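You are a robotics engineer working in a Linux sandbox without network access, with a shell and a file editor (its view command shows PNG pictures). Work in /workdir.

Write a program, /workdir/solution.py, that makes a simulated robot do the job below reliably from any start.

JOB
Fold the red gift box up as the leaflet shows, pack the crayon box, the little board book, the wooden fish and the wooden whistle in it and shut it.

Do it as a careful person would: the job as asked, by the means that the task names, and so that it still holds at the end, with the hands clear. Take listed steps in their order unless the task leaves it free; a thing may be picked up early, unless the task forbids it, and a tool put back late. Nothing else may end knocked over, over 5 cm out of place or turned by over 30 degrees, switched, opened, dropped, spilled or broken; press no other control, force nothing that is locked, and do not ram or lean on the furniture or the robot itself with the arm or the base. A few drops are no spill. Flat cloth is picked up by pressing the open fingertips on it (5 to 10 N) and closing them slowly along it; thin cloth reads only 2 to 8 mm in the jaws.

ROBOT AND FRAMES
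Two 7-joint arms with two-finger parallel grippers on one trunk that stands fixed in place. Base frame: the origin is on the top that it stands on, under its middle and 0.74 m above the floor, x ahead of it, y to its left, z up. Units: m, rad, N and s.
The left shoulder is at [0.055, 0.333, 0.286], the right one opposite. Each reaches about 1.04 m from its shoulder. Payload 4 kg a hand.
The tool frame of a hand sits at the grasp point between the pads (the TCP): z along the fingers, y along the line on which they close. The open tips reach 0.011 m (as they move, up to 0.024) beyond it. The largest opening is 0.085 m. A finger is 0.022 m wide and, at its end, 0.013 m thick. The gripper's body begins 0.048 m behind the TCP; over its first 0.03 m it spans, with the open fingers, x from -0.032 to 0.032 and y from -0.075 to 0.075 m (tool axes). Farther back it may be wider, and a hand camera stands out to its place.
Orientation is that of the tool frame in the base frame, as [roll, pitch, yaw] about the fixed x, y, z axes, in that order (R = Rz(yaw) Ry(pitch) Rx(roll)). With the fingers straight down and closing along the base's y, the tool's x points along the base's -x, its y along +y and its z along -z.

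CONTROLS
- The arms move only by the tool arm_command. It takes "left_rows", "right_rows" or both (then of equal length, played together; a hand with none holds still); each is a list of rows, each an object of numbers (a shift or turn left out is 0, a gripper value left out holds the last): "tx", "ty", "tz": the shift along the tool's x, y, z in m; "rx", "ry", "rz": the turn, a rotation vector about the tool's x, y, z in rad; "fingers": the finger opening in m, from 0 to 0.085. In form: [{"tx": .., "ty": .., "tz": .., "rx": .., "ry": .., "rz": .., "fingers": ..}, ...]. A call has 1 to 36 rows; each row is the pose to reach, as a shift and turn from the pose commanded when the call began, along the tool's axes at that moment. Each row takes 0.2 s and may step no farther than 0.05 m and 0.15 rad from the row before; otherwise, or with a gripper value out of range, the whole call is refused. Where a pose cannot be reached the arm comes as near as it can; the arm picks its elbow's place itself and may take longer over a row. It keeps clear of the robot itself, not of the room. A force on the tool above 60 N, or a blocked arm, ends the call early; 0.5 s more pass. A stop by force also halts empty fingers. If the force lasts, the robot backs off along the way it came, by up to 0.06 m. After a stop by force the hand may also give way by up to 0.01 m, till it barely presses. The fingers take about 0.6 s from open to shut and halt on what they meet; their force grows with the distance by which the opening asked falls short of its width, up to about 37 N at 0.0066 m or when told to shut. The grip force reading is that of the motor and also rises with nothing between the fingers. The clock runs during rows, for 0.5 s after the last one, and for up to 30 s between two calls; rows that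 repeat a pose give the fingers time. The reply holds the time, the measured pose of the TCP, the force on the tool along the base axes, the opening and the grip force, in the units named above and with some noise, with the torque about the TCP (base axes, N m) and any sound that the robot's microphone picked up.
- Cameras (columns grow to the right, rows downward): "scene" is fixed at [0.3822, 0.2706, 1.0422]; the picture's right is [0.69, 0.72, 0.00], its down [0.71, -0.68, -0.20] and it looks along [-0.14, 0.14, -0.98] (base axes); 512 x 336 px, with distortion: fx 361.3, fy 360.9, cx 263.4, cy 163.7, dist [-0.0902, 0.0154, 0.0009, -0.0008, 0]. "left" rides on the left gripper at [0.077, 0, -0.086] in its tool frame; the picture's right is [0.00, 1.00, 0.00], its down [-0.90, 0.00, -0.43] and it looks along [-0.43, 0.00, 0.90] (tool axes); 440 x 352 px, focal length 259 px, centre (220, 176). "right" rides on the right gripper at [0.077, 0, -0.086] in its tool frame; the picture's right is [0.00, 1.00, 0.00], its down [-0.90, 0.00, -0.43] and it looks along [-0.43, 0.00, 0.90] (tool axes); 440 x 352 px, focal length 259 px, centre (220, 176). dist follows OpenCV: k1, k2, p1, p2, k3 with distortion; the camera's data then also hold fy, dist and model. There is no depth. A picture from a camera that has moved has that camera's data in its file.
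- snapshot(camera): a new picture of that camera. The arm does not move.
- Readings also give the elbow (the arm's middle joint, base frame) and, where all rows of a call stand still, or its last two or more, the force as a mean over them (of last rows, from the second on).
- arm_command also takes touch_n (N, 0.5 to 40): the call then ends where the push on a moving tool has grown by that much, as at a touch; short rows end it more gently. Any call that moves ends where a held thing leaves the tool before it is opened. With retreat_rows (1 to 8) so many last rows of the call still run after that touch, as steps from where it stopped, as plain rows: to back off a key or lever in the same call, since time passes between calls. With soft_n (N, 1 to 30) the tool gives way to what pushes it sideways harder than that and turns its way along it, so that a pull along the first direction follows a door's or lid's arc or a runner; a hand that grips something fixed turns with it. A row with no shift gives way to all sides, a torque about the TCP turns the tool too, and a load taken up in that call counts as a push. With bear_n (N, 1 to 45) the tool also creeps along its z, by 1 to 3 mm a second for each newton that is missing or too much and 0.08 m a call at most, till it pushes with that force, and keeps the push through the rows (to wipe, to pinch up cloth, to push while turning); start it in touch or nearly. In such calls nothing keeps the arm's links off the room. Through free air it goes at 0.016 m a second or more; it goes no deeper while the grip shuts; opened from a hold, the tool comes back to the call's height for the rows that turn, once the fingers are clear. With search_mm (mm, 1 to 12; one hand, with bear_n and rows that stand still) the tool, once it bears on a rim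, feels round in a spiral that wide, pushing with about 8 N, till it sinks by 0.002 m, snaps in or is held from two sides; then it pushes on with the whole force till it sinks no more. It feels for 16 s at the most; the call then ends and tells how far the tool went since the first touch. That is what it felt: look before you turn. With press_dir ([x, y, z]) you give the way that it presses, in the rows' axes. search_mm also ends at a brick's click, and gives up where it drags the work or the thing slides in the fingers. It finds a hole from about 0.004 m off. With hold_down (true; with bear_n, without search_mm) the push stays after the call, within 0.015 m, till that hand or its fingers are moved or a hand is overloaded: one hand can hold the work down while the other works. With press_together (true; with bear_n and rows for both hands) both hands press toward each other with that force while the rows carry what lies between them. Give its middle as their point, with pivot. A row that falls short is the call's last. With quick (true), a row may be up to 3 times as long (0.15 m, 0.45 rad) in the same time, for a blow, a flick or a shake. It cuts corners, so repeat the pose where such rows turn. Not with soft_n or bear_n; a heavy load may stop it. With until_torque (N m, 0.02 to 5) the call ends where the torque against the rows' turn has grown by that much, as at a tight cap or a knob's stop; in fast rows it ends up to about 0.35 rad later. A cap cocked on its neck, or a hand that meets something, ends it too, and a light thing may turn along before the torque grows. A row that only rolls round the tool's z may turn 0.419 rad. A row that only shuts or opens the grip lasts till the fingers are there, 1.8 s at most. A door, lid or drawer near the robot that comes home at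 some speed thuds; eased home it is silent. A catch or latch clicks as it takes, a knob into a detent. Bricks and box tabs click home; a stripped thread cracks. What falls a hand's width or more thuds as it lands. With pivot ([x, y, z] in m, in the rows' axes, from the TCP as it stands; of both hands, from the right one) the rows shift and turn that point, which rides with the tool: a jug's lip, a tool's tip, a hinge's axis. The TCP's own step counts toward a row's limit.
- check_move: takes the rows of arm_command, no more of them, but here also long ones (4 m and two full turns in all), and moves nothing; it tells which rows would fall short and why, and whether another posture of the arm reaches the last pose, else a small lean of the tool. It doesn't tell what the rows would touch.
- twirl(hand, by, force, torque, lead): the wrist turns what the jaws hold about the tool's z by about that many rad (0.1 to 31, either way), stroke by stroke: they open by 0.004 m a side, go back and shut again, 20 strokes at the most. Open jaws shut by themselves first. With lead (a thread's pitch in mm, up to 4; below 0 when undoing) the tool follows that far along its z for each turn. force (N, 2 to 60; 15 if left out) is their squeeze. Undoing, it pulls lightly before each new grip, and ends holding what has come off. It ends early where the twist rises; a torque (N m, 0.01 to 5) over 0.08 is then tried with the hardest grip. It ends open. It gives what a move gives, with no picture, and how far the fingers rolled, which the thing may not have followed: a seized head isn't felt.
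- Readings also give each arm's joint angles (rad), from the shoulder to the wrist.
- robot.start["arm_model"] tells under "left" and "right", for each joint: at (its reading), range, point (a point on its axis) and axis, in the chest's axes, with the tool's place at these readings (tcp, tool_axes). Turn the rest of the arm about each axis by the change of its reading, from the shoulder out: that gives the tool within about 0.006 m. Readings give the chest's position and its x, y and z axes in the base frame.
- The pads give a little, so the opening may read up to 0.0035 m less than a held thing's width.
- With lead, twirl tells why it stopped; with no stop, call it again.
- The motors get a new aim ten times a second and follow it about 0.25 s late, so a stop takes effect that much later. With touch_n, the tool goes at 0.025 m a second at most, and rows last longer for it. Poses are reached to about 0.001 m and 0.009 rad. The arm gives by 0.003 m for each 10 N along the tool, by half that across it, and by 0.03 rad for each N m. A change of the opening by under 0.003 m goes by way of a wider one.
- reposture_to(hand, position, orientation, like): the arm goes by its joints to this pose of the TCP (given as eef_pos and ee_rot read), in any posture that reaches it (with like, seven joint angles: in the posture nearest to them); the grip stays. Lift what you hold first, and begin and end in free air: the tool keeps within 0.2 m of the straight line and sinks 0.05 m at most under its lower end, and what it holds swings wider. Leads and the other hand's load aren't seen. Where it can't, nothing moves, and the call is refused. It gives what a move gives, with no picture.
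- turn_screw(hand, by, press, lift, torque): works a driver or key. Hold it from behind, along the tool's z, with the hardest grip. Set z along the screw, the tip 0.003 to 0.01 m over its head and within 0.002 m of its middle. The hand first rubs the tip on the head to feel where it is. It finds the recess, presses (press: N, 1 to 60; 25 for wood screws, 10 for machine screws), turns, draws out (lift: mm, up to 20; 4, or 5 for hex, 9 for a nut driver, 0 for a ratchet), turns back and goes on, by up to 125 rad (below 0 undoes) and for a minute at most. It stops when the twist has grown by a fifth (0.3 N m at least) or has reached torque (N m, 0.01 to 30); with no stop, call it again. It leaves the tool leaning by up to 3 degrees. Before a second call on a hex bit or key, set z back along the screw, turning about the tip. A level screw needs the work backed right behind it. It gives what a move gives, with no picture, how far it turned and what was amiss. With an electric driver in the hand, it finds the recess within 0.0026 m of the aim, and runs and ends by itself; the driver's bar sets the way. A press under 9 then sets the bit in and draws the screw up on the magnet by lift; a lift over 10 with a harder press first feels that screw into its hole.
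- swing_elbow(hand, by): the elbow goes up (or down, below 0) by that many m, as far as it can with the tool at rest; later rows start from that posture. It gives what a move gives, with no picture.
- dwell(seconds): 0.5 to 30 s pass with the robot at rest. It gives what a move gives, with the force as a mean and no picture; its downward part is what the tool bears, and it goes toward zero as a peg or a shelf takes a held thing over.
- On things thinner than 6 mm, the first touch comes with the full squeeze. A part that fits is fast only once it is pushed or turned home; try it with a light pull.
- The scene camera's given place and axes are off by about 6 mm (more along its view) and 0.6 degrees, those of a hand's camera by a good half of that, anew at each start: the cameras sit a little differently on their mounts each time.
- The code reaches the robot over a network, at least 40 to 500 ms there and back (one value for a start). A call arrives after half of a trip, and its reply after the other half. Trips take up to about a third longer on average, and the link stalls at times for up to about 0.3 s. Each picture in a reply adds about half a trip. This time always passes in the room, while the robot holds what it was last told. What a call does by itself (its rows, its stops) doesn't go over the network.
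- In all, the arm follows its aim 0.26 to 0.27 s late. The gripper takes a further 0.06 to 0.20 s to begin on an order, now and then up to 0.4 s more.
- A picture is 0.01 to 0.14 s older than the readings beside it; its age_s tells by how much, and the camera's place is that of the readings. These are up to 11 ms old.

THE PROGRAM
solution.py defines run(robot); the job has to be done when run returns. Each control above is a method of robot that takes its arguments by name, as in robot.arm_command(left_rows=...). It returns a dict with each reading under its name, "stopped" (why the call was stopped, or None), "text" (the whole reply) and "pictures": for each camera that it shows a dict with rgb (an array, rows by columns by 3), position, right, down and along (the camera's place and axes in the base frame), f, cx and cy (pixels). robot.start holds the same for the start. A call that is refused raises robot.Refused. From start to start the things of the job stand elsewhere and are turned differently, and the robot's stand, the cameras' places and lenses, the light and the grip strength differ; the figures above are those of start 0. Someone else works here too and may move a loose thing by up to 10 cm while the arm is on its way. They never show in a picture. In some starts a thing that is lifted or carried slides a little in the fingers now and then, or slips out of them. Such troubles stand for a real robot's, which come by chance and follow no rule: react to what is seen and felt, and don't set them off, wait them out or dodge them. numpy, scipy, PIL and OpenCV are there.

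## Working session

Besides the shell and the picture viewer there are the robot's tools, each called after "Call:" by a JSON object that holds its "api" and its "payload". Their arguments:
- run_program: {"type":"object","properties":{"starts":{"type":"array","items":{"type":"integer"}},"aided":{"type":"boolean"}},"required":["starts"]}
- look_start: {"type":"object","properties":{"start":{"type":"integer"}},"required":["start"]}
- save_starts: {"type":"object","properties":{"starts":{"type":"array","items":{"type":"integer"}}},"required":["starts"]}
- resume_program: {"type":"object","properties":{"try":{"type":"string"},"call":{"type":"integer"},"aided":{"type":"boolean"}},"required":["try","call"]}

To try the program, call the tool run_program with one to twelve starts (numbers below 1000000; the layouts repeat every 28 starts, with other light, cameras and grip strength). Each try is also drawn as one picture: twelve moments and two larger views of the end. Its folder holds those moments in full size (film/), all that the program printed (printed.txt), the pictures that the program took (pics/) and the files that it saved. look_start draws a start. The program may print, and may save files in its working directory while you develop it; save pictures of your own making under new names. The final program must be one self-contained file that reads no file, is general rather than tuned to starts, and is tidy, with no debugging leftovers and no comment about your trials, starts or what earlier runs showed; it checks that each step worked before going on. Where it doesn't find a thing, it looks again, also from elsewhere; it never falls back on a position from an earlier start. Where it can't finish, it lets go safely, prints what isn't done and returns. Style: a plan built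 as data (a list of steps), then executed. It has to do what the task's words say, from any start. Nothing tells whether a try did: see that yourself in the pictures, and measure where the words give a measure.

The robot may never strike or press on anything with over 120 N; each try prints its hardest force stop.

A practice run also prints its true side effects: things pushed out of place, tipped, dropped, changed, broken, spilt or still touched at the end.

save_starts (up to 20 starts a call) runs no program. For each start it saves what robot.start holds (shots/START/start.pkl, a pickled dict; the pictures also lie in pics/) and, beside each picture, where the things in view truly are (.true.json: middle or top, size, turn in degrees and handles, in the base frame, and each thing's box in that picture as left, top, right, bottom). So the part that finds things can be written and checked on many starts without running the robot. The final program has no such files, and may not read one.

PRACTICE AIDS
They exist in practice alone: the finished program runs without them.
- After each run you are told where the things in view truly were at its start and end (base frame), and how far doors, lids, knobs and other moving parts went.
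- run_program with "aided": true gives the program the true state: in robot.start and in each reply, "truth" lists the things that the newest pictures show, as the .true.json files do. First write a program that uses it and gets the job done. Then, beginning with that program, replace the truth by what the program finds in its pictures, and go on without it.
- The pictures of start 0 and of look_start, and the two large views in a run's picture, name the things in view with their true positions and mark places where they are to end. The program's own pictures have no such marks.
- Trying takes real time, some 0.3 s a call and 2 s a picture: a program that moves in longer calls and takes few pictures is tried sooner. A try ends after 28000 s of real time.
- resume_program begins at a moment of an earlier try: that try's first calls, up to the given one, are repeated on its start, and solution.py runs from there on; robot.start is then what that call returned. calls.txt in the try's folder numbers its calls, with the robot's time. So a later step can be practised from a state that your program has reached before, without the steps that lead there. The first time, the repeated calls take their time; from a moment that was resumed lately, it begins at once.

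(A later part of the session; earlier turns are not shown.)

```bash
cd /workdir && cat parts/4_body.py parts/9b_plan.py; cat dev_stray.py
```

```text
# ------------------------------------------------------------------------------------------------ moving
STIFFNESS = 2500.0  # N for each m that the fingertips are pushed aside


class Body:
    """The two hands, moved along ways of poses in the base frame."""

    def __init__(self, robot):
        self.robot, self.last = robot, robot.start
        self.arm = {hand: Arm(robot.start, hand) for hand in HANDS}
        self.aim = {hand: self.pose(hand) for hand in HANDS}
        self.dice = np.random.default_rng(0)
        self.clicked = False

    def call(self, name, **arguments):
        try:
            reply = getattr(self.robot, name)(**arguments)
        except self.robot.Refused as refusal:
            raise Failed(f"{name} was refused: {refusal}")
        if "left_eef_pos" in reply:
            self.last = reply
        self.clicked |= "click" in reply["text"]
        return reply

    def pose(self, hand):
        R = Rotation.from_euler("xyz", self.last[hand + "_ee_rot"]).as_matrix()
        return Pose(vec(*self.last[hand + "_eef_pos"]), R, min(max(self.opening(hand), 0.0), OPEN))

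    def force(self, hand):
        return vec(*self.last[hand + "_contact_force"])

    def opening(self, hand):
        return self.last[hand + "_opening"]

    def balls(self, hand):
        return self.arm[hand].balls(*self.pose(hand)[:2], vec(*self.last[hand + "_elbow"]))

    def miss(self, hand, pose):
        now = self.pose(hand)
        return max(norm(now.p - pose.p), 0.1 * norm(rotvec(now.R.T @ pose.R)))

    def wait(self, seconds):
        self.call("dwell", seconds=float(seconds))

    def picture(self, hand):
        return self.call("snapshot", camera=hand)["pictures"][hand]

    def play(self, hand, poses, **options):
        """One call with a row for each pose. Gives why it was stopped, or None."""
        p, R, _ = self.aim[hand]
        names = ("tx", "ty", "tz", "rx", "ry", "rz", "fingers")
        rows = [dict(zip(names, map(float, [*(R.T @ (q - p)), *rotvec(R.T @ Q), opening]))) for q, Q, opening in poses]
        stopped = self.call("arm_command", **{hand + "_rows": rows}, **options)["stopped"]
        giving_way = norm(self.force(hand)) > 2.5 and self.miss(hand, poses[-1]) < 0.02 and not stopped and not options
        self.aim[hand] = poses[-1] if giving_way else opened(self.pose(hand), poses[-1].opening)
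        return stopped

    def move(self, hand, way, step=0.045, carrying=False):
        """Follow a way. The fingers leaving the card also stops a call; unless something is carried, go on then."""
        todo = densify([self.aim[hand], *way], step)
        for _ in range(30):
            todo = densify([self.aim[hand], todo[0]]) + todo[1:]
            part, todo = todo[:36], todo[36:]
            stopped = self.play(hand, part)
            if stopped and (carrying or "left the tool" not in stopped):
                raise Failed(f"the {hand} hand was stopped: {stopped}")
            if "out of reach" in self.last["text"] and self.miss(hand, part[-1]) > 0.003:
                raise Blocked(f"the {hand} hand fell short of its way")
            if stopped:
                todo = part[int(np.argmin([self.miss(hand, pose) for pose in part])):] + todo
            if not todo:
                return
        raise Failed(f"the {hand} hand kept being stopped")

    def grip(self, hand, opening):
        """Gives the opening at which the fingers came to rest."""
        self.play(hand, [opened(self.aim[hand], opening)])
        return self.opening(hand)

    def feel(self, hand, pose):
        """Go toward a pose until something is touched. Gives where that was, or None."""
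        touched = self.play(hand, densify([self.aim[hand], pose], 0.005)[:36], touch_n=4.0)
        return self.pose(hand) if touched else None

    def press(self, hand, pose, newtons):
        """Set the fingertips down at a pose and keep them pressed there, with no strain to the side."""
        self.move(hand, [shifted(pose, 0.004 * Z)])
        self.move(hand, [shifted(pose, -0.002 * Z)] * 2, step=0.004)
        sideways = 0 * Z
        for _ in range(3):
            self.play(hand, [shifted(self.aim[hand], sideways / STIFFNESS)] * 4, bear_n=newtons, hold_down=True,
                      press_dir=(pose.R.T @ -Z).tolist())
            sideways = self.force(hand) * (1, 1, 0)
            if norm(sideways) < 3:
                break
        if self.force(hand)[2] < 0.5 * newtons or self.miss(hand, pose) > 0.008:
            raise Failed("the holding hand did not come to bear on the card")

    def push(self, hand, start, end, newtons):
        """Push from one pose to another, and up to 3 mm beyond it till the push is so hard. Gives the shift beyond it."""
        toward, beyond = unit(end.p - start.p), 0.0
        self.move(hand, [start, end, end, end], 0.004)
        for _ in range(3):
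            lack = newtons + self.force(hand) @ toward
            if lack < 1 or beyond >= 0.003:
                break
            beyond = min(beyond + lack / STIFFNESS, 0.003)
            self.move(hand, [shifted(end, beyond * toward)] * 3)
        return beyond * toward

    def drag(self, hand, pose, by, newtons):
        """Feel down onto a thing at about a pose, press on it, draw the fingertips along and lift them."""
        self.move(hand, [raised(pose, 0.025)])
        touch = self.feel(hand, raised(pose, -0.006))
        if touch is None:
            raise Failed("there was nothing under the fingertips")
        touch = opened(touch, pose.opening)
        down = raised(touch, -newtons / STIFFNESS)
        down = shifted(down, self.push(hand, touch, down, newtons))
        self.move(hand, [shifted(down, by)], 0.005)
        self.move(hand, [drawn_back(shifted(down, by), 0.08)])

    def route(self, hand, goal, room, carrying):
        """The best of many ways through the air to a pose, or None where all of them touch something."""
        arm, standing = self.arm[hand], self.balls(other(hand))
        ends = np.array([arm.chart(self.aim[hand]), arm.chart(goal)])
        best = np.inf, None, False
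        centre, t = ends, np.linspace(0, 1, 12, endpoint=False)[:, None]
        for spread in (0.15, 0.6, 1.2, 0.4, 0.2):
            chance = self.dice.random((80, 2, 4))
            vias = centre + spread * self.dice.normal(size=(80, 2, 6)) * (0.15, 0.15, 0.6, 0.07, 0.3, 0.06) * chance[:, :1, 3:]
            if centre is ends:
                vias[..., :2] *= 1 - min(spread, 1) * chance[..., :1]
                vias[..., 3] += np.minimum(1.3 * spread * chance[:, :1, 2], 1) * (0.21 - ends[:, 3])
                vias[..., 5] = np.maximum(ends[:, 5], 0.38 * chance[:, :1, 1])
                vias[0] = ends
            corners = np.concatenate([np.tile(ends[0], (80, 1, 1)), vias, np.tile(ends[1], (80, 1, 1))], 1)
            lines = corners[:, :-1, None] + np.diff(corners, axis=1)[:, :, None] * t
            P, R = arm.charted(np.concatenate([lines.reshape(80, -1, 6), corners[:, -1:]], 1))
            slack, balls = arm.along(P, R)
            free = np.minimum.reduce([gap(balls, standing) - 0.005, arm.from_trunk(balls), room.clearance(balls)])
            near_ends = [free[:, [k]] + 0.3 * norm(balls - balls[:, [k]]) for k in (0, -1)]
            tight = np.maximum(np.minimum(0.04, np.minimum(*near_ends)) - free, 0).max((1, 2))
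            strained = np.maximum(np.minimum(0.5, slack[:, [0, -1]].min()) - slack, 0).max(1)
            cost = norm(np.diff(balls[:, :, [0, 1, 12]], axis=1)).mean(-1).sum(1) + 25 * tight + strained
            if carrying:
                cost += 10 * np.maximum(0.07 - room.inside(P), 0).mean(1) + P[..., 2].max(1)
            safe = (free > np.minimum(free[:, [0, -1]].min(1, keepdims=True), 0.004) - 0.004).all((1, 2))
            safe &= slack.min(1) > min(0.05, slack[:, [0, -1]].min()) - 0.01
            safe &= (P[..., 2].min(1) > ends[:, 5].min() - 0.004) | (not carrying)
            k = np.argmin(cost + 10 * ~safe)
            if cost[k] + 10 * ~safe[k] < best[0]:
                best = cost[k] + 10 * ~safe[k], [Pose(p, Q, goal.opening) for p, Q in zip(P[k], R[k])], safe[k]
                chosen, easy = vias[k], safe[k] and tight[k] < 0.004 and strained[k] < 0.1 and not carrying
            if easy:
                break
            centre = chosen if spread != 0.15 and (best[2] or spread > 1) else ends
        return best[1] if best[2] else None

    def raise_elbow(self, hand):
        """The ways are planned with the elbow on top and the upper arm untwisted, but both stray as the arm moves."""
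        pose = self.pose(hand)
        joints, top, _ = self.arm[hand].posture(pose.p, pose.R)
        if norm(top - self.last[hand + "_elbow"]) > 0.055:
            self.call("swing_elbow", hand=hand, by=float(top[2] - self.last[hand + "_elbow"][2] + 0.02))
        if abs(self.last[hand + "_joint angles"][2]) > 1.7 and pose.p[2] > 0.27:
            with suppress(Failed):
                self.call("reposture_to", hand=hand, position=pose.p.tolist(), orientation=list(self.last[hand + "_ee_rot"]),
                          like=(joints * self.arm[hand].senses).tolist())
            self.aim[hand] = opened(self.pose(hand), self.aim[hand].opening)

    def travel(self, hand, goal, room, carrying=False):
        if gap(self.arm[hand].along(*arrays([goal]))[1], self.balls(other(hand))).min() < -0.01:
            raise Blocked(f"the other arm is in the {hand} hand's way")
        for _ in range(3):
            if self.miss(hand, goal) > 0.012:
                self.raise_elbow(hand)
                way = self.route(hand, goal, room, carrying)
                with suppress(Blocked):
                    if way:
                        self.move(hand, thinned(way, 0.025, 0.09)[1:], carrying=carrying)
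                        self.raise_elbow(hand)
        if self.miss(hand, goal) > 0.012:
            raise Blocked(f"no free way for the {hand} hand")
        if self.miss(hand, goal) > 0.003 or self.aim[hand].opening != goal.opening:
            self.move(hand, [goal], carrying=carrying)


# ------------------------------------------------------------------------------------------------ the plan
Step = namedtuple("Step", "name action toy methods furthest resting besides tolerance seen_from clicks", defaults=[None] * 8)
SIDE_NAMES = {1: "right", -1: "left"}
ATTEMPTS = 6


def fold(name, methods, furthest, resting, besides=(), tolerance=20, seen_from=0, clicks=False):
    """A fold: the ways of doing it, how far its creases are bent, the angles at which they and others then rest."""
    return Step(name, Job.fold, None, methods, furthest, resting, dict(besides), tolerance, seen_from, clicks)


def both(crease, angle):
    return {(crease, side): angle for side in SIDES}


PLAN = [
    Step("find the things", Job.survey),
    fold("raise the front wall", [front_wall(u) for u in (0.035, -0.035, 0.07, -0.07)], {"front": 150}, {"front": 86}, both("front ear", -10)),
    fold("raise the back wall", [back_wall(side) for side in SIDES], {"back": 150}, {"back": 84}, both("back ear", -16)),
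    *[fold(f"fold the {SIDE_NAMES[side]} ears in", [ears(side)], {("front ear", side): 90, ("back ear", side): 90},
           {("front ear", side): 89, ("back ear", side): 89}, tolerance=30, seen_from=90) for side in SIDES],
    *[fold(f"roll the {SIDE_NAMES[side]} wall over its ears and lock it", [side_wall(side, side == SIDES[0])], {("outer", side): 90},
           {("outer", side): 90, ("top", side): 82, ("inner", side): 98}, {"front": 90, "back": 88}, clicks=True) for side in SIDES],
    *[Step(f"pack the {name}", Job.pack, name) for name in TOYS],
    Step("draw the toys out of the way of the lid's flaps", Job.tidy),
    *[fold(f"fold the lid's {SIDE_NAMES[side]} wing", [wing(side)], {("wing", side): 90}, {("wing", side): 93}) for side in SIDES],
    fold("fold the tuck flap", [tuck_flap(side) for side in SIDES], {"tuck": 110}, {"tuck": 68}),
    fold("shut the lid", [lid()], {"lid": 90}, {"lid": 91, "tuck": 89}, tolerance=15),
]


def carry_out(job, step):
    for attempt in range(ATTEMPTS):
        try:
            step.action(job, step, attempt > 0)
            return True
        except Failed as trouble:
            print(f"Could not {step.name}: {trouble}")
            job.let_go()
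            if attempt:
                job.stand_back()
    return False


def run(robot):
    job = Job(robot)
    for number, step in enumerate(PLAN):
        if not carry_out(job, step):
            print("Not done: " + "; ".join(step.name for step in PLAN[number:]))
            return
    print("The box is folded, packed and shut.")
import sys; sys.path.insert(0,'/workdir')
from harness import *
def run(robot):
    job,spy=begin(robot)
    k=int(np.asarray(robot.start['pictures']['left']['rgb']).sum())%4; log('VARIANT',k)
    ss=G.slot_shifts
    if k==0: G.slot_shifts=lambda name,packed: [s+vec(0.017,0,0)*(name=='wooden whistle') for s in ss(name,packed)]
    if not steps(job,0,10): return
    try:
        if k==1: job.draw_packed('crayon box',vec(-0.009,0,0))
        if k==2: job.draw_packed('wooden fish',vec(0.009,0,0))
        if k==3: job.draw_packed('wooden whistle',vec(0.016,-0.013,0))
    except Failed as e: log('FORCED FAILED',e); job.let_go()
    steps(job,11)
```

```bash
cd /workdir && cat parts/8_planner.py parts/6_room.py
```

```text
# ------------------------------------------------------------------------------------------------ planning
NEVER = 100.0  # the cost of what cannot be done
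POST_RADIUS = 0.055
CAMERA, SIGHT = vec(0.077, 0, -0.086), vec(-sin(16.5), 0, cos(16.5))  # the line of sight passes well above the fingers
SLIDE_GRIPS = [(hand, pinch_hold(u, camera)) for hand in HANDS for u in (0.035, -0.035) for camera in SIDES]
DRAG_GRIPS = [(hand, press_hold(0 * Z, heading(a), heading(a), lean, None)) for hand in HANDS for a in range(0, 360, 60) for lean in (0, 25)]
RESTS = [Pose(vec(far, 0, 0.34), tool(X), OPEN) for far in (0.24, 0.32, 0.42, 0.52)]  # from the foot of an arm
Folding = namedtuple("Folding", "worker hold strokes")
Packing = namedtuple("Packing", "hand grasp way")


def penalty(value, least, wanted):
    """Nothing from the value wanted up, 1 at the least that will do, and more than NEVER below that."""
    lack = np.maximum(wanted - value, 0) / (wanted - least)
    return NEVER * (lack > 1) + np.minimum(lack, 3) ** 2


def bit_by_bit(rate, places):
    """A rating of many places, worked out for a part of them at a time. Each part begins with the first place."""
    return np.concatenate([rate(np.r_[places[:1], part])[1:] for part in np.array_split(places, 1 + len(places) // 1000)])


def amid(obstacles, balls):
    """The cost of how near an arm, but for its fingers, comes to some points and to the table."""
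    distance = np.minimum(obstacles.query(balls[:, :, 3:], distance_upper_bound=0.1)[0], balls[:, :, 3:, 2])
    return penalty((distance - RADII[3:]).min((1, 2)), -0.003, 0.02)


def view(height, lean, distance):
    """The pose that shows a point at some height over a frame's middle, from the frame's +x side."""
    R = tool(X, X, lean)
    return Pose(height * Z - R @ (distance * SIGHT + CAMERA), R, OPEN)


def best_first(options):
    """Those of some options, each led by its cost, that can be done."""
    return [option[1:] for option in sorted(options, key=lambda option: option[0]) if option[0] < NEVER]


def alike(places, place):
    return (norm(places[:, :2] - place[:2]) < 0.04) & (np.abs(wrap(places[:, 2] - place[2])) < 15)


def all_round(point, step=15):
    return np.array([(point[0], point[1], yaw) for yaw in range(-180, 180, step)])


class Planner:
    """Rates ways for the arms and places for the box. Places come as arrays (n, 3) of x, y and yaw."""

    def __init__(self, arm, room):
        self.arm, self.room = arm, room

    def effort(self, hand, places, way):
        """How ill a way suits an arm at each place of the way's frame, and the arm's balls along it."""
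        P, R = way_at_places(places, thinned(way, 0.03, 0.25))
        slack, balls = self.arm[hand].along(P, R)
        free = np.minimum(self.arm[hand].from_trunk(balls), self.room.from_others(balls) - RADII)
        return penalty(slack.min(1), 0.08, 0.5) + penalty(free.min((1, 2)), 0.004, 0.04), balls

    def work(self, hand, places, way):
        """The same for a way at the box, where the fingers should keep off the toys on the table."""
        cost, balls = self.effort(hand, places, way)
        return cost + 3 * (1 - self.room.from_toys(balls[:, :, :3]).min((1, 2)) / 0.06) ** 2, balls

    def lying(self, places, states):
        """How ill the card lies at each place while its creases go through some states. The first place will do."""
        def judged(value, least, wanted):
            return penalty(value, min(least, value[0] - 0.002) if len(states) == 1 else least, wanted)

        local = np.concatenate([card_points(angles)[::2] for angles in states])
        points, first = at_places(places, local), len(local) // len(states)
        weight = at_places(places, np.array([card_points(angles, rims=False).mean(0) for angles in states] + [0 * Z]))
        standing = np.concatenate([points[:, local[:, 2] > 0.008, :2], points[:, :1, :2] + 9], 1)
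        from_posts = np.min([norm(standing - post[:2]).min(1) for post in self.room.posts], 0) - POST_RADIUS
        overhang = np.maximum(-self.room.inside(points[:, :first]), 0).max(1)
        return (judged(self.room.inside(weight).min(1), 0.035, 0.09) + judged(from_posts, 0.0, 0.03) + 2 * overhang
                + judged(self.room.from_others(points).min(1), 0.008, 0.04)
                + judged(self.room.from_toys(np.maximum(points[:, :first], (-9, -9, TOY_HEIGHT))).min(1), 0.012, 0.05))

    def folding(self, places, methods):
        """At each place, the cost of the best way of doing a fold, and that way."""
        best, choices = np.full(len(places), np.inf), [None] * len(places)
        for method in methods:
            for worker in HANDS:
                strokes = [[self.stroke(worker, places, stroke) for stroke in variants] for variants in method.strokes]
                for hold in method.holds:
                    cost, holding = self.work(other(worker), places, hold.way)
                    cost += penalty(self.room.inside(at_places(places, hold.way[-1].p[None]))[:, 0], 0.0, 0.04)
                    picks = []
                    for variants in strokes:
                        costs = np.array([cost + alone for alone, _ in variants])
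                        for together, (_, balls) in zip(costs, variants):
                            fit = together < np.minimum(best, NEVER)
                            together[fit] += penalty(gap(balls[fit], holding[fit, -1:], RADII + STRAY).min((1, 2)), 0.011, 0.03)
                        cost = costs.min(0)
                        picks.append(costs.argmin(0))
                    for k in np.flatnonzero(cost < best):
                        best[k] = cost[k]
                        choices[k] = Folding(worker, hold, [variants[pick[k]] for variants, pick in zip(method.strokes, picks)])
        return best, choices

    def stroke(self, hand, places, stroke):
        """The cost of a stroke, and the arm's balls along that part of it during which the other hand holds."""
        cost, balls = self.work(hand, places, poses_of(stroke))
        for k, move in enumerate(stroke):
            if move.verb == "lower":
                from_edge = self.room.inside(at_places(places, finger_ends(move.way[-1]))).max(1) + 0.01
                cost += 1.0 + penalty(np.abs(from_edge), 0.02, 0.035)
            if move.verb == "dip":
                cost += penalty(-self.room.inside(at_places(places, finger_ends(move.way[-1]))).max(1), 0.012, 0.035)
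            if move.verb == "hold":
                balls = self.effort(hand, places, stroke[k - 1].way[-1:] + poses_of(stroke[k:]))[1]
        return cost, balls

    def taking(self, places, name, obstacles, hands=HANDS):
        """For each hand and grasp, the cost of taking up a toy at each of some places, amid obstacles."""
        costs = {}
        for grasp in grasps(name):
            way = grasp_way(grasp)
            p, R, opening = way[1]
            fingers = np.array([p + R @ vec(x, side * (opening / 2 + 0.005), reach(opening) - 0.006) for x in (-0.006, 0.006) for side in SIDES])
            for hand in hands:
                cost, balls = self.effort(hand, places, way)
                cost += penalty(obstacles.query(at_places(places, fingers))[0].min(1), 0.007, 0.02)
                costs[hand, grasp] = cost + amid(obstacles, balls)
        return costs

    def drawing(self, toy, name, obstacles):
        """The best way to draw a toy by its top to where it is easily taken up: the cost, hand, way and shift."""
        shifts = np.array([[length * heading(a) for length in np.arange(0, 0.31, 0.03)] for a in range(0, 360, 20)])
        places = (toy.numbers + shifts).reshape(-1, 3)
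        points = at_places(places, rim(TOYS[name].outline, 0.015)[0] + 0.008 * Z)
        from_posts = norm(points[:, :, None] - self.room.posts).min((1, 2)) - POST_RADIUS
        track = sum(penalty(value, min(least, value[0] - 0.004), wanted) for value, least, wanted in (
            (self.room.inside(points).min(1), 0.02, 0.05), (from_posts, 0, 0.02), (self.room.from_others(points).min(1), 0.01, 0.04),
            (obstacles.query(points)[0].min(1), 0.004, 0.025)))
        ending = np.min(list(self.taking(places, name, obstacles).values()), 0).reshape(shifts.shape[:2]) + norm(shifts)
        options = []
        for a, camera, lean, outward in product(range(0, 360, 30), SIDES, (10, 25, 40, 52), (0, 1)):
            way = on_toy(name, heading(a), camera, lean, outward)
            for hand in HANDS:
                cost, balls = self.effort(hand, places, way)
                cost += track + amid(obstacles, balls) + 0.3 * outward
                cost = (np.maximum.accumulate(cost.reshape(ending.shape), 1) * 0.5 + 2 * ending)[:, 1:]
                options.append((cost.min(), hand, toy.way(way), shifts[:, 1:].reshape(-1, 3)[cost.argmin()]))
        return min(options, key=lambda option: option[0])

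    def packing(self, places, takings):
        """At each place of the box, the cost of the best way of putting a toy in, and that way."""
        best, choices = np.full(len(places), np.inf), [None] * len(places)
        for (hand, grasp), taking in takings.items():
            for way in slot_ways(grasp):
                cost = taking + self.effort(hand, places, way)[0]
                for k in np.flatnonzero(cost < best):
                    best[k], choices[k] = cost[k], Packing(hand, grasp, way)
        return best, choices

    def reaching(self, places, ways):
        """At each place of the box, the cost of the easiest of some ways for either hand, and that hand and way."""
        options = list(product(HANDS, ways))
        costs = np.array([self.effort(hand, places, way)[0] for hand, way in options])
        return costs.min(0), [options[k] for k in costs.argmin(0)]

    def barred(self, hand, start, points):
        """For each of some points, whether something stands in the way of an arm's swing there from a start."""
        bearings = all_round(self.arm[hand].shoulder)
        barriers = np.cumsum(self.effort(hand, bearings, RESTS[:1])[0] > NEVER)
        x, y, _ = (np.r_[[start], points] - self.arm[hand].shoulder).T
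        passed = barriers[np.searchsorted(bearings[1:, 2] - 7.5, np.degrees(np.arctan2(y, x)))]
        return passed[1:] != passed[0]

    def setting_aside(self, name, toy, takings, obstacles, track):
        """The cost of the best way of moving a toy to a bare part of the table away from a track, and that way."""
        spots = self.room.points[::3, ::3].reshape(-1, 3)
        from_track = track.query(spots)[0]
        free = np.minimum.reduce([self.room.inside(spots) - 0.015, self.room.from_others(spots), obstacles.query(spots)[0], from_track - 0.02])
        cramped = penalty(free, 0.055, 0.085) + penalty(from_track, 0, 0.3) + NEVER * (norm(spots) > 0.9)
        options = []
        for hand in HANDS:
            awkward = cramped + 10 * self.barred(hand, toy.p, spots)
            best = np.argsort(awkward)[:80]
            places = np.concatenate([all_round(spot, 30) for spot in spots[best]])
            for (_, grasp), cost in self.taking(places, name, obstacles, [hand]).items():
                cost += takings[hand, grasp] + np.repeat(awkward[best], 12)
                options.append((cost.min(), Packing(hand, grasp, Place(*places[cost.argmin()]).way(grasp_way(grasp)))))
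        return min(options, key=lambda option: option[0])

    def viewpoints(self, target, poses, hands, dislike):
        """The hands and poses from which a point on the table is best seen. dislike rates the sides seen from."""
        options, places = [], all_round(target)
        for pose in poses:
            sight = at_places(places, np.linspace(0, 1, 8)[:, None] * (pose.p + pose.R @ CAMERA))
            hidden = np.maximum(0.18 - norm(sight[:, :, None, :2] - self.room.posts[:, :2]).min((1, 2)), 0) / 0.09
            for hand in hands:
                cost = self.effort(hand, places, [pose])[0] + hidden ** 2 + dislike(places[:, 2])
                options.append((cost.min(), hand, Place(*places[cost.argmin()]).pose(pose)))
        return best_first(options)

    def rests(self, hand, now, avoid):
        """Poses high over the table, near the present one, in which an arm keeps away from the other's balls."""
        places, options = all_round(self.arm[hand].shoulder), []
        beyond = self.barred(hand, now.p - WRIST * now.R[:, 2], at_places(places, X[None])[:, 0])
        for pose in (opened(rest, now.opening) for rest in RESTS):
            cost, balls = self.effort(hand, places, [pose])
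            cost += np.interp(gap(balls, avoid).min((1, 2)), [-0.2, 0.0, 0.02, 0.08], [6, 3.5, 0.65, 0])
            cost += 0.3 * norm(balls[:, 0, 0] - now.p) + 0.5 * (1 - cos(places[:, 2])) + 1.5 * beyond
            options += [(cost[k], hand, Place(*places[k]).pose(pose)) for k in np.argsort(cost)[:2]]
        return best_first(options)

    def destination(self, place, angles, states, rate):
        """Where the box is best brought for a step: the cost of the step there, and the legs of the way, if there is one.

        Each leg is a hand, its hold and places. The box is slid by its front wall; flat card is dragged and not turned.
        """
        x, y, yaw = place.numbers
        grips, turns = (SLIDE_GRIPS, np.arange(0, 360, 10)) if angles.get("front", 0) > 60 else (DRAG_GRIPS, vec(0))
        xs, ys = (at + 0.025 * np.arange(np.floor((low - at) / 0.025), (high - at) / 0.025 + 1)
                  for at, low, high in ((x, min(x, 0.1), max(x, 0.55)), (y, min(y, -0.5), max(y, 0.6))))
        lattice = np.stack(np.meshgrid(xs, ys, yaw + turns, indexing="ij"), -1)
        order = np.argsort(norm(lattice - place.numbers).ravel())
        order = order[(self.room.inside(lattice.reshape(-1, 3)[order] * (1, 1, 0)) > 0.03) | (order == order[0])]
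        lying = bit_by_bit(lambda part: self.lying(part, [angles]), lattice.reshape(-1, 3)[order])
        order, lying = order[lying < NEVER], lying[lying < NEVER]
        places, count = lattice.reshape(-1, 3)[order], len(order)
        graph = self.slide_graph(grips, np.unravel_index(order, lattice.shape[:3]), lattice.shape[:3], places, lying)
        costs, before = dijkstra(graph, indices=0, return_predecessors=True)
        bound = costs[:count] + lying
        best, goal = NEVER, None
        for part in np.array_split(np.argsort(bound), 1 + count // 250):
            part = part[bound[part] < best]
            if len(part):
                total = costs[part] + self.lying(places[part], states)
                part, total = part[total < best], total[total < best]
            if len(part):
                total += rate(places[part])[0]
                best, goal = min((best, goal), (total.min(), part[total.argmin()]), key=lambda pair: pair[0])
        if goal is None:
            return NEVER, None
        legs, best = [], best - costs[goal]
        while goal != 0:
            if goal < count:
                legs.insert(0, (*grips[before[goal] // count - 1], []))
            else:
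                legs[0][2].insert(0, Place(*places[goal % count]))
            goal = before[goal]
        return best, legs

    def slide_graph(self, grips, cells, shape, places, lying):
        """Nodes for the box at each place: free, and then in each of the grips. Edges for gripping and for sliding."""
        count = len(places)
        number = np.full(np.add(shape, (1, 1, 0)), -1)
        number[cells] = np.arange(count)
        edges = []
        for layer, (hand, hold) in enumerate(grips, 1):
            cost = bit_by_bit(lambda part: self.work(hand, part, hold.way)[0], places) + lying
            here = np.flatnonzero(cost < NEVER)
            edges += [(here, here + layer * count, (0.15 if hold.verb == "pinch" else 0.3) + 0.1 * cost[here]),
                      (here + layer * count, here, np.full(len(here), 1e-6))]
            for step in np.indices((3, 3, 3)).reshape(3, -1).T - 1:
                there = number[cells[0][here] + step[0], cells[1][here] + step[1], (cells[2][here] + step[2]) % shape[2]]
                free = (there >= 0) & (cost[there] < NEVER) & step.any() & (abs(step[2]) < shape[2])
                edges.append((here[free] + layer * count, there[free] + layer * count, 0.012 * norm(step) * (1 + 3 * cost[there[free]])))
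        tails, heads, lengths = (np.concatenate(column) for column in zip(*edges))
        return csr_matrix((lengths, (tails, heads)), shape=((len(grips) + 1) * count,) * 2)


# ------------------------------------------------------------------------------------------------ the room
TABLE_DEPTH = 0.70  # from the table's free side to the side along the wall
TALL = 0.28  # whatever else stands on the table is taken to be this high
CELL = 0.01


class Room:
    """The table, the wall behind it, what else stands on it, and the things of the job."""

    def __init__(self, posts):
        self.posts, self.points = posts, grid((-0.6, -1.3), (1.1, 1.3), CELL)
        self.sides, self.things, self.toys, self.toy_middles = [], None, None, []
        self.apart, self.unseen = np.zeros(self.points.shape[:2]), np.zeros((0, 3))

    def outline_table(self, pictures):
        """The table's sides as (outward normal, distance): those where the floor shows, and the far one."""
        floor = share(pictures, self.points, [picture.floor for picture in pictures])[0] > 0.35
        plain = share(pictures, self.points, [picture.plain for picture in pictures])[0] > 0.5
        brink = floor & morph(plain & ~floor, cv2.MORPH_DILATE, 2) & morph(~floor, cv2.MORPH_DILATE, 1)
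        slope = unit(np.stack(np.gradient(ndimage.gaussian_filter(1.0 * floor - plain, 2)), -1))[brink]

        def longest(angles, depth):
            best = 0, None, None
            for angle in angles:
                out = heading(angle)
                at = np.sort(self.points[brink][slope @ out[:2] > 0.8] @ out)
                at = at[(at > (self.posts @ out).max() + 0.02) & (at < (self.posts @ out).min() + depth)]
                votes = np.searchsorted(at, at + 1.5 * CELL) - np.arange(len(at))
                if len(at) and votes.max() > best[0]:
                    best = votes.max(), angle, at[np.argmax(votes)]
            return best

        votes, angle, distance = longest(np.arange(0, 360, 0.5), TABLE_DEPTH)
        if votes < 25:
            raise Failed("the table's edge was not seen")
        self.sides = [(heading(angle + 180), TABLE_DEPTH - distance), (heading(angle), distance)]
        ends = [longest([angle + side], np.inf) for side in (90, -90)]
        self.sides += [(heading(angle), distance) for votes, angle, distance in ends if votes > 15]

    def widen(self, point):
        """The table was met at a point: move out any side that was taken to pass inside it."""
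        self.sides = [(out, max(distance, point @ out + 0.01)) for out, distance in self.sides]

    def find_others(self, pictures, ours):
        """Mark where the table is not seen to be bare, except at the points of the job's own things."""
        plain, views = share(pictures, self.points, [picture.plain for picture in pictures])
        from_posts = norm(self.points[:, :, None] - self.posts).min(-1)
        bare = (plain > 0.5) | (from_posts < 0.075) | (views == 0) & (from_posts < 0.16) | (self.inside(self.points) < 0.025)
        bare |= cKDTree(ours[:, :2]).query(self.points[..., :2], distance_upper_bound=0.03)[0] < 0.025
        blobs, _ = ndimage.label(~bare, np.ones((3, 3)))
        others = morph(~bare & (np.bincount(blobs.ravel()) > 5)[blobs], cv2.MORPH_CLOSE, 4)
        self.apart, self.unseen = CELL * ndimage.distance_transform_edt(~others), self.points[others & (views == 0)]

    def put(self, card, toys):
        """Note where the points of the card and of the toys on the table now are."""
        self.things, self.toys = cKDTree(np.concatenate([card, *toys])), cKDTree(np.concatenate([[9 * Z], *toys]))
        self.toy_middles = [toy.mean(0) for toy in toys]

    def from_toys(self, points):
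        """How far points are from the toys on the table, up to 0.06."""
        distance, near = np.full(points.shape[:-1], 0.06), np.zeros(points.shape[:-1], bool)
        for middle in self.toy_middles:
            near |= norm(points - middle) < 0.11
        distance[near] = np.minimum(self.toys.query(points[near], distance_upper_bound=0.06)[0], 0.06)
        return distance

    def inside(self, points):
        """How far points lie inside the table's outline."""
        return np.min([distance - points @ out for out, distance in self.sides], 0)

    def from_others(self, points):
        """How far points are from the wall and from whatever is no part of the job."""
        cells = (points[..., :2] - self.points[0, 0, :2]) / CELL
        level = ndimage.map_coordinates(self.apart, cells.reshape(-1, 2).T, order=1, mode="nearest").reshape(cells.shape[:-1])
        distance = np.hypot(level, np.maximum(points[..., 2] - TALL, 0))
        return np.minimum(distance, self.sides[0][1] - points @ self.sides[0][0]) if self.sides else distance

    def clearance(self, balls):
        """How far each ball of an arm is from the table and all that is on it."""
        distance = np.minimum(self.from_others(balls), balls[..., 2])
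        if self.things is not None:
            low = balls[..., 2] < self.things.maxes[2] + 0.1
            distance[low] = np.minimum(distance[low], self.things.query(balls[low], distance_upper_bound=0.1)[0])
        return distance - RADII
```

```bash
cd /workdir && grep -n "STEP 10" runs/084_start153/log.txt; awk '/STEP 10/,0' runs/084_start153/log.txt | cut -c1-220 | head -70; head -20 runs/084_start153/log.txt | cut -c1-250; ls runs/084_start153 runs/084_start153/pics | tail -30
```

```text
163:[452] STEP 10 pack the wooden whistle
[452] STEP 10 pack the wooden whistle
[455]   spot_toy wooden whistle [ 0.2306  0.5691 93.    ] err -0.1 0.6 yaw 1 scores [0.7  0.81] 
[455]   drawing 0.31 left lean 25 by [0.075  0.1299 0.    ] 
[464]   spot_toy wooden whistle [ 0.2521  0.6001 93.    ] err -0.1 -0.9 yaw -1 scores [0.69 0.8 ] 
[464]   destination 0.40  (5s)
[464]   bring_box [  0.2516  -0.0697 114.1217] left cost 0.40 lying 0.00 (6s)
[466]   spot_toy wooden whistle [ 0.2521  0.5991 93.    ] err 0.9 -0.9 yaw -1 scores [0.73 0.85] 
[469]   holds False 0.0001 
[469] PRINT Could not pack the wooden whistle: the wooden whistle is not between the fingers
[473]   spot_toy wooden whistle none scores [0.39 0.45] 
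[475]   spot_toy wooden whistle none scores [0.24 0.28] 
[478]   spot_toy wooden whistle none scores [0.1  0.27] 
[481]   spot_toy wooden whistle none scores [-0. -0.] 
[485]   spot_toy wooden whistle none scores [-0. -0.] 
[487]   spot_toy wooden whistle none scores [-0. -0.] 
[490]   spot_toy wooden whistle none scores [-0. -0.] 
[493]   spot_toy wooden whistle none scores [-0. -0.] 
[496]   spot_toy wooden whistle none scores [-0. -0.] 
[500]   spot_toy wooden whistle none scores [0.47 0.47] 
[503]   spot_toy wooden whistle none scores [0.4  0.42] 
[507]   spot_toy wooden whistle none scores [0.38 0.39] 
[510]   spot_toy wooden whistle none scores [0.38 0.37] 
[510] PRINT Could not pack the wooden whistle: the wooden whistle was not found
[518]   spot_toy wooden whistle none scores [0.36 0.41] 
[521]   spot_toy wooden whistle none scores [0.28 0.28] 
[524]   spot_toy wooden whistle none scores [0.08 0.25] 
[528]   spot_toy wooden whistle none scores [-0. -0.] 
[533]   spot_toy wooden whistle none scores [-0. -0.] 
[536]   spot_toy wooden whistle none scores [-0. -0.] 
[539]   spot_toy wooden whistle none scores [-0. -0.] 
[542]   spot_toy wooden whistle none scores [-0. -0.] 
[545]   spot_toy wooden whistle none scores [-0. -0.] 
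[548]   spot_toy wooden whistle none scores [0.51 0.48] 
[551]   spot_toy wooden whistle none scores [0.41 0.4 ] 
[555]   spot_toy wooden whistle none scores [0.42 0.39] 
[558]   spot_toy wooden whistle none scores [0.35 0.35] 
[558] PRINT Could not pack the wooden whistle: the wooden whistle was not found
[566]   spot_toy wooden whistle none scores [0.35 0.42] 
[568]   spot_toy wooden whistle none scores [0.26 0.27] 
[571]   spot_toy wooden whistle none scores [0.1  0.27] 
[575]   spot_toy wooden whistle none scores [-0. -0.] 
[580]   spot_toy wooden whistle none scores [-0. -0.] 
[583]   spot_toy wooden whistle none scores [-0. -0.] 
[586]   spot_toy wooden whistle none scores [-0. -0.] 
[589]   spot_toy wooden whistle none scores [-0. -0.] 
[592]   spot_toy wooden whistle none scores [-0. -0.] 
[596]   spot_toy wooden whistle none scores [0.5  0.48] 
[599]   spot_toy wooden whistle none scores [0.43 0.44] 
[604]   spot_toy wooden whistle none scores [0.4  0.39] 
[606]   spot_toy wooden whistle none scores [0.35 0.36] 
[606] PRINT Could not pack the wooden whistle: the wooden whistle was not found
[615]   spot_toy wooden whistle none scores [0.42 0.44] 
[618]   spot_toy wooden whistle none scores [0.24 0.27] 
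[621]   spot_toy wooden whistle none scores [0.11 0.29] 
[625]   spot_toy wooden whistle none scores [-0. -0.] 
[630]   spot_toy wooden whistle none scores [-0. -0.] 
[633]   spot_toy wooden whistle none scores [-0.01 -0.  ] 
[636]   spot_toy wooden whistle none scores [-0. -0.] 
[639]   spot_toy wooden whistle none scores [-0. -0.] 
[642]   spot_toy wooden whistle none scores [-0. -0.] 
[647]   spot_toy wooden whistle none scores [0.44 0.46] 
[652]   spot_toy wooden whistle none scores [0.39 0.41] 
[656]   spot_toy wooden whistle none scores [0.38 0.43] 
[659]   spot_toy wooden whistle none scores [0.38 0.35] 
[659] PRINT Could not pack the wooden whistle: the wooden whistle was not found
[667]   spot_toy wooden whistle none scores [0.41 0.43] 
[670]   spot_toy wooden whistle none scores [0.25 0.29] 
[673]   spot_toy wooden whistle none scores [0.09 0.27] 
[677]   spot_toy wooden whistle none scores [-0. -0.] 
[682]   spot_toy wooden whistle none scores [-0. -0.] 
[0] VARIANT 1
[0] STEP 0 find the things
[22]       fit q=0.75 mis=9830 
[22]       fit q=1.00 mis=4128 
[22]   spot_toy crayon box [ 0.1292  0.6691 84.    ] err 0.0 -0.8 yaw 0 scores [0.52 0.57] 
[22]   spot_toy board book [ 0.0992  0.5551 18.    ] err 3.0 0.0 yaw -89 scores [0.57 0.6 ] 
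[22]   spot_toy wooden fish [-0.0088  0.4591 66.    ] err -3.4 -2.4 yaw 2 scores [0.7  0.64] 
[22]   spot_toy wooden whistle [ 0.2282  0.5591 93.    ] err 9.8 -2.3 yaw 1 scores [0.56 0.64] 
[39]       fit q=1.00 mis=8479 
[39]   survey [ 0.2363  0.2357 71.492 ] err(u,v,yaw) -0.5 0.5 -0.5 sides [(180, 0.33), (0, 0.37), (90, 0.79)] (27s)
[39] END 0 True cpu 27 pics 14 t 95
[39] STEP 1 raise the front wall
[39]   destination 1.17 right 6 -> [ 0.2863  0.1107 71.492 ] 
[49]    STOP stopped in row 2 (right hand): the held thing left the tool; the commanded pose is now the measured one
[56]       fit q=1.00 mis=1311 
[56]   look [ 0.236  0.187 70.318] err(u,v,yaw) -0.6 0.2 0.3 |  | T  
[56]   destination 1.18 right 4 -> [ 0.2856  0.1115 70.3179] 
[66]    STOP stopped in row 4 (right hand): the held thing left the tool; the commanded pose is now the measured one
[68]    STOP stopped in row 2 (right hand): the held thing left the tool; the commanded pose is now the measured one
[74]       fit q=1.00 mis=322 
715_right.json
715_right.png
718_right.json
718_right.png
727_left.json
727_left.png
730_left.json
730_left.png
733_left.json
733_left.png
737_left.json
737_left.png
742_left.json
742_left.png
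746_left.json
746_left.png
749_right.json
749_right.png
752_right.json
752_right.png
755_right.json
755_right.png
762_right.json
762_right.png
765_right.json
765_right.png
768_right.json
768_right.png
770_right.json
770_right.png
```

```bash
cd /workdir && awk '/STEP 5/,0' runs/084_start146/log.txt | grep -v "fit q" | cut -c1-220 | head -120; head -14 runs/084_start146/log.txt | cut -c1-250
```

```text
[279] STEP 5 roll the right wall over its ears and lock it
[279]   destination 2.34 right 14 -> [  0.3762  -0.441  -92.2725] (13s)
[281]   check_box q=0.88 d=[ 1.2 -0.8] 0.1 err(u,v,yaw) 0.6 0.5 -0.3 
[284]   nip right 0.0027 
[295]   look [  0.376  -0.44  -91.966] err(u,v,yaw) -0.1 -0.6 0.0 |  | T  
[295]   bring_box [  0.3764  -0.4399 -91.9655] right cost 2.28 lying 0.03 (16s)
[298]   check_box q=0.94 d=[0.3 1.1] 0.2 err(u,v,yaw) -0.1 -0.6 0.0 
[301]   nip left 0.0028 
[320]   wait 3 riw=100 rwt=73 row=89 rbe=90 fw=90 bw=88 
[322]    SOUND heard: click, click
[334]   look [  0.376  -0.438 -92.25 ] err(u,v,yaw) -0.3 -0.4 -0.3 |  | T riw=97 rwt=82 
[334] END 5 True cpu 20 pics 54 t 931
[334] STEP 6 roll the left wall over its ears and lock it
[334]   destination 1.93 right 7 -> [  0.3756  -0.3377 -42.2501] (16s)
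[337]   check_box q=0.93 d=[0.  3.4] 0.1 err(u,v,yaw) -0.3 -0.4 -0.3 
[340]   nip right 0.0030 
[348]   look [  0.373  -0.338 -42.283] err(u,v,yaw) -0.5 -1.4 -0.3 |  | T  
[348]   bring_box [  0.3727  -0.3377 -42.2831] left cost 1.93 lying 0.00 (18s)
[350]   check_box q=0.88 d=[0.5 2. ] -1.0 err(u,v,yaw) -0.5 -1.4 -0.3 
[353]   nip right 0.0028 
[368]   wait 3 low=4 
[389]   look [  0.373  -0.34  -42.69 ] err(u,v,yaw) -0.7 -1.3 -0.7 |  | T  
[389] PRINT Could not roll the left wall over its ears and lock it: the card did not lock
[393]   look [  0.373  -0.34  -42.608] err(u,v,yaw) -0.4 -1.2 -0.6 |  | T  
[393]   destination 1.93  (14s)
[393]   bring_box [  0.3729  -0.3396 -42.6081] left cost 1.93 lying 0.00 (14s)
[395]   check_box q=0.93 d=[-0.2  2.1] -0.8 err(u,v,yaw) -0.4 -1.2 -0.6 
[398]   nip right 0.0027 
[410]    STOP stopped in row 13 (left hand): the held thing left the tool; the commanded pose is now the measured one
[413]   wait 3 liw=73 low=89 lwt=90 
[418]    SOUND heard: click, click
[429]   look [  0.372  -0.34  -42.94 ] err(u,v,yaw) -0.9 -1.2 0.1 |  | T liw=99 lwt=80 
[429] END 6 True cpu 45 pics 65 t 1166
[429] STEP 7 pack the crayon box
[432]   spot_toy crayon box [ 0.5987 -0.3409 60.    ] err 0.9 0.2 yaw 0 scores [0.78 0.77] 
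[432]   destination 0.05 right 6 -> [ 0.4225 -0.4653  7.0596] (6s)
[434]   check_box q=0.98 d=[1.4 2. ] -0.5 err(u,v,yaw) -0.9 -1.2 0.1 
[437]   nip right 0.0029 
[445]   look [ 0.422 -0.467  7.085] err(u,v,yaw) -1.0 -1.2 0.1 |  | T  
[445]   bring_box [ 0.4222 -0.4673  7.0853] right cost 0.05 lying 0.00 (8s)
[445] PRINT Could not pack the crayon box: the crayon box is not where it can be taken up
[447]   spot_toy crayon box [ 0.5991 -0.3409 60.    ] err 0.7 0.5 yaw 0 scores [0.77 0.77] 
[447]   drawing 0.64 right lean 10 by [ 0.0282 -0.0103  0.    ] (6s)
[458]   spot_toy crayon box [ 0.5994 -0.3404 60.    ] err 0.1 0.5 yaw 0 scores [0.8  0.79] 
[458]   drawing 0.65 right lean 10 by [ 0.046  -0.0386  0.    ] (7s)
[470]   spot_toy crayon box [ 0.5994 -0.3403 60.    ] err 0.1 0.5 yaw 0 scores [0.8  0.79] 
[470]   drawing 0.64 right lean 10 by [ 0.046  -0.0386  0.    ] (7s)
[478]   spot_toy crayon box [ 0.5991 -0.3404 60.    ] err 0.3 0.3 yaw 0 scores [0.8  0.79] 
[478]   drawing 0.64 right lean 10 by [ 0.0282 -0.0103  0.    ] (6s)
[488]   spot_toy crayon box [ 0.5995 -0.3403 60.    ] err 0.0 0.6 yaw 0 scores [0.82 0.77] 
[488]   drawing 0.64 right lean 10 by [ 0.046  -0.0386  0.    ] (7s)
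[499]   spot_toy crayon box [ 0.5999 -0.3394 60.    ] err -1.0 0.5 yaw 0 scores [0.78 0.78] 
[499]   drawing 0.62 right lean 10 by [ 0.046  -0.0386  0.    ] (7s)
[510]   spot_toy crayon box [ 0.5991 -0.3403 60.    ] err 0.2 0.2 yaw 0 scores [0.75 0.78] 
[510]   drawing 0.64 right lean 10 by [ 0.0282 -0.0103  0.    ] (8s)
[519]   spot_toy crayon box [ 0.6002 -0.3407 60.    ] err 0.0 1.4 yaw 0 scores [0.82 0.78] 
[519]   drawing 0.62 right lean 10 by [ 0.046  -0.0386  0.    ] (7s)
[529]   spot_toy crayon box [ 0.5993 -0.34   60.    ] err -0.2 0.3 yaw 0 scores [0.77 0.79] 
[529] PRINT Could not pack the crayon box: the crayon box lies out of the hands' reach
[532]   spot_toy crayon box [ 0.5987 -0.3407 60.    ] err 0.8 0.1 yaw 0 scores [0.78 0.77] 
[532]   drawing 0.62 right lean 10 by [ 0.0282 -0.0103  0.    ] (8s)
[542]   spot_toy crayon box [ 0.5996 -0.3406 60.    ] err 0.2 0.8 yaw 0 scores [0.79 0.79] 
[542]   drawing 0.64 right lean 10 by [ 0.046  -0.0386  0.    ] (6s)
[552]   spot_toy crayon box [ 0.5989 -0.3407 60.    ] err 0.7 0.3 yaw 0 scores [0.79 0.78] 
[552]   drawing 0.63 right lean 10 by [ 0.0282 -0.0103  0.    ] 
[564]   spot_toy crayon box [ 0.5992 -0.3401 60.    ] err -0.0 0.2 yaw 0 scores [0.82 0.79] 
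[564]   drawing 0.64 right lean 10 by [ 0.0282 -0.0103  0.    ] (6s)
[575]   spot_toy crayon box [ 0.6    -0.3407 60.    ] err 0.1 1.2 yaw 0 scores [0.81 0.78] 
[575]   drawing 0.63 right lean 10 by [ 0.046  -0.0386  0.    ] (5s)
[585]   spot_toy crayon box [ 0.5995 -0.3399 60.    ] err -0.3 0.4 yaw 0 scores [0.76 0.78] 
[585]   drawing 0.64 right lean 10 by [ 0.046  -0.0386  0.    ] (5s)
[595]   spot_toy crayon box [ 0.5993 -0.3399 60.    ] err -0.2 0.2 yaw 0 scores [0.77 0.77] 
[595]   drawing 0.64 right lean 10 by [ 0.046  -0.0386  0.    ] (6s)
[603]   spot_toy crayon box [ 0.5989 -0.3407 60.    ] err 0.7 0.3 yaw 0 scores [0.79 0.77] 
[603]   drawing 0.63 right lean 10 by [ 0.0282 -0.0103  0.    ] (6s)
[612]   spot_toy crayon box [ 0.5992 -0.3398 60.    ] err -0.3 0.1 yaw 0 scores [0.79 0.78] 
[612] PRINT Could not pack the crayon box: the crayon box lies out of the hands' reach
[615]   spot_toy crayon box [ 0.5994 -0.3402 60.    ] err -0.0 0.4 yaw 0 scores [0.83 0.76] 
[615]   drawing 0.64 right lean 10 by [ 0.046  -0.0386  0.    ] (8s)
[624]   spot_toy crayon box [ 0.5991 -0.3397 60.    ] err -0.3 -0.1 yaw 0 scores [0.76 0.77] 
[624]   drawing 0.64 right lean 10 by [ 0.0282 -0.0103  0.    ] (5s)
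[633]   spot_toy crayon box [ 0.5994 -0.3406 60.    ] err 0.3 0.6 yaw 0 scores [0.79 0.78] 
[633]   drawing 0.65 right lean 10 by [ 0.0282 -0.0103  0.    ] (6s)
[644]   spot_toy crayon box [ 0.5997 -0.3395 60.    ] err -0.8 0.4 yaw 0 scores [0.82 0.78] 
[644]   drawing 0.63 right lean 10 by [ 0.046  -0.0386  0.    ] (6s)
[654]   spot_toy crayon box [ 0.5993 -0.3403 60.    ] err 0.1 0.4 yaw 0 scores [0.76 0.77] 
[654]   drawing 0.65 right lean 10 by [ 0.0282 -0.0103  0.    ] (7s)
[663]   spot_toy crayon box [ 0.5994 -0.3404 60.    ] err 0.1 0.5 yaw 0 scores [0.81 0.79] 
[663]   drawing 0.65 right lean 10 by [ 0.046  -0.0386  0.    ] (8s)
[675]   spot_toy crayon box [ 0.5994 -0.3402 60.    ] err -0.0 0.4 yaw 0 scores [0.77 0.79] 
[675]   drawing 0.64 right lean 10 by [ 0.046  -0.0386  0.    ] (8s)
[686]   spot_toy crayon box [ 0.5991 -0.3393 60.    ] err -0.7 -0.3 yaw 0 scores [0.77 0.79] 
[686]   drawing 0.64 right lean 10 by [ 0.046  -0.0386  0.    ] (8s)
[696]   spot_toy crayon box [ 0.5991 -0.3402 60.    ] err 0.1 0.2 yaw 0 scores [0.8  0.78] 
[696] PRINT Could not pack the crayon box: the crayon box lies out of the hands' reach
[699]   spot_toy crayon box [ 0.5989 -0.3403 60.    ] err 0.3 0.1 yaw 0 scores [0.82 0.79] 
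[699]   drawing 0.63 right lean 10 by [ 0.0282 -0.0103  0.    ] (8s)
[710]   spot_toy crayon box [ 0.599  -0.3409 60.    ] err 0.8 0.5 yaw 0 scores [0.84 0.77] 
[710]   drawing 0.63 right lean 10 by [ 0.0282 -0.0103  0.    ] (8s)
[722]   spot_toy crayon box [ 0.5991 -0.3405 60.    ] err 0.4 0.3 yaw 0 scores [0.81 0.79] 
[722]   drawing 0.64 right lean 10 by [ 0.0282 -0.0103  0.    ] (8s)
[732]   spot_toy crayon box [ 0.5991 -0.3408 60.    ] err 0.6 0.5 yaw 0 scores [0.83 0.79] 
[732]   drawing 0.64 right lean 10 by [ 0.0282 -0.0103  0.    ] (8s)
[741]   spot_toy crayon box [ 0.599  -0.3401 60.    ] err 0.1 0.1 yaw 0 scores [0.84 0.77] 
[741]   drawing 0.64 right lean 10 by [ 0.0282 -0.0103  0.    ] (5s)
[751]   spot_toy crayon box [ 0.5988 -0.3409 60.    ] err 0.9 0.3 yaw 0 scores [0.77 0.78] 
[751]   drawing 0.63 right lean 10 by [ 0.0282 -0.0103  0.    ] (7s)
[762]   spot_toy crayon box [ 0.5985 -0.3411 60.    ] err 1.2 0.1 yaw 0 scores [0.82 0.77] 
[762]   drawing 0.62 right lean 10 by [ 0.0282 -0.0103  0.    ] (6s)
[772]   spot_toy crayon box [ 0.5989 -0.3407 60.    ] err 0.7 0.3 yaw 0 scores [0.81 0.78] 
[772]   drawing 0.63 right lean 10 by [ 0.0282 -0.0103  0.    ] (8s)
[781]   spot_toy crayon box [ 0.599  -0.3408 60.    ] err 0.7 0.4 yaw 0 scores [0.78 0.78] 
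[781] PRINT Could not pack the crayon box: the crayon box lies out of the hands' reach
[784]   spot_toy crayon box [ 0.5992 -0.3398 60.    ] err -0.3 0.1 yaw 0 scores [0.83 0.78] 
[784]   drawing 0.64 right lean 10 by [ 0.0282 -0.0103  0.    ] (6s)
[795]   spot_toy crayon box [ 0.5989 -0.3407 60.    ] err 0.7 0.3 yaw 0 scores [0.78 0.77] 
[795]   drawing 0.63 right lean 10 by [ 0.0282 -0.0103  0.    ] (7s)
[804]   spot_toy crayon box [ 0.5988 -0.3406 60.    ] err 0.6 0.1 yaw 0 scores [0.79 0.77] 
[804]   drawing 0.63 right lean 10 by [ 0.0282 -0.0103  0.    ] (6s)
[814]   spot_toy crayon box [ 0.5994 -0.3406 60.    ] err 0.3 0.6 yaw 0 scores [0.79 0.78] 
[0] VARIANT 1
[0] STEP 0 find the things
[22]       fit q=0.90 mis=35671 
[22]       fit q=1.00 mis=33695 
[22]   spot_toy crayon box [ 0.389 -0.653 63.   ] err 0.9 0.5 yaw 0 scores [0.64 0.68] 
[22]   spot_toy board book [ 0.393 -0.262 60.   ] err 2.6 1.5 yaw 3 scores [0.59 0.59] 
[22]   spot_toy wooden fish [   0.504   -0.447 -132.   ] err -7.8 -0.3 yaw 2 scores [0.66 0.62] 
[22]   spot_toy wooden whistle [ 0.378 -0.405 54.   ] err 0.0 0.0 yaw 4 scores [0.51 0.53] 
[34]       fit q=0.99 mis=51778 
[34]   survey [ 0.2044 -0.2189 78.4284] err(u,v,yaw) -1.0 0.4 0.4 sides [(45, 0.431), (-135, 0.269), (-45, 0.792)] (25s)
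[34] END 0 True cpu 25 pics 14 t 76
[34] STEP 1 raise the front wall
[34]   destination 2.58 left 2 -> [ 0.1794 -0.2439 78.4284] 
[46]       fit q=0.99 mis=6804 
```

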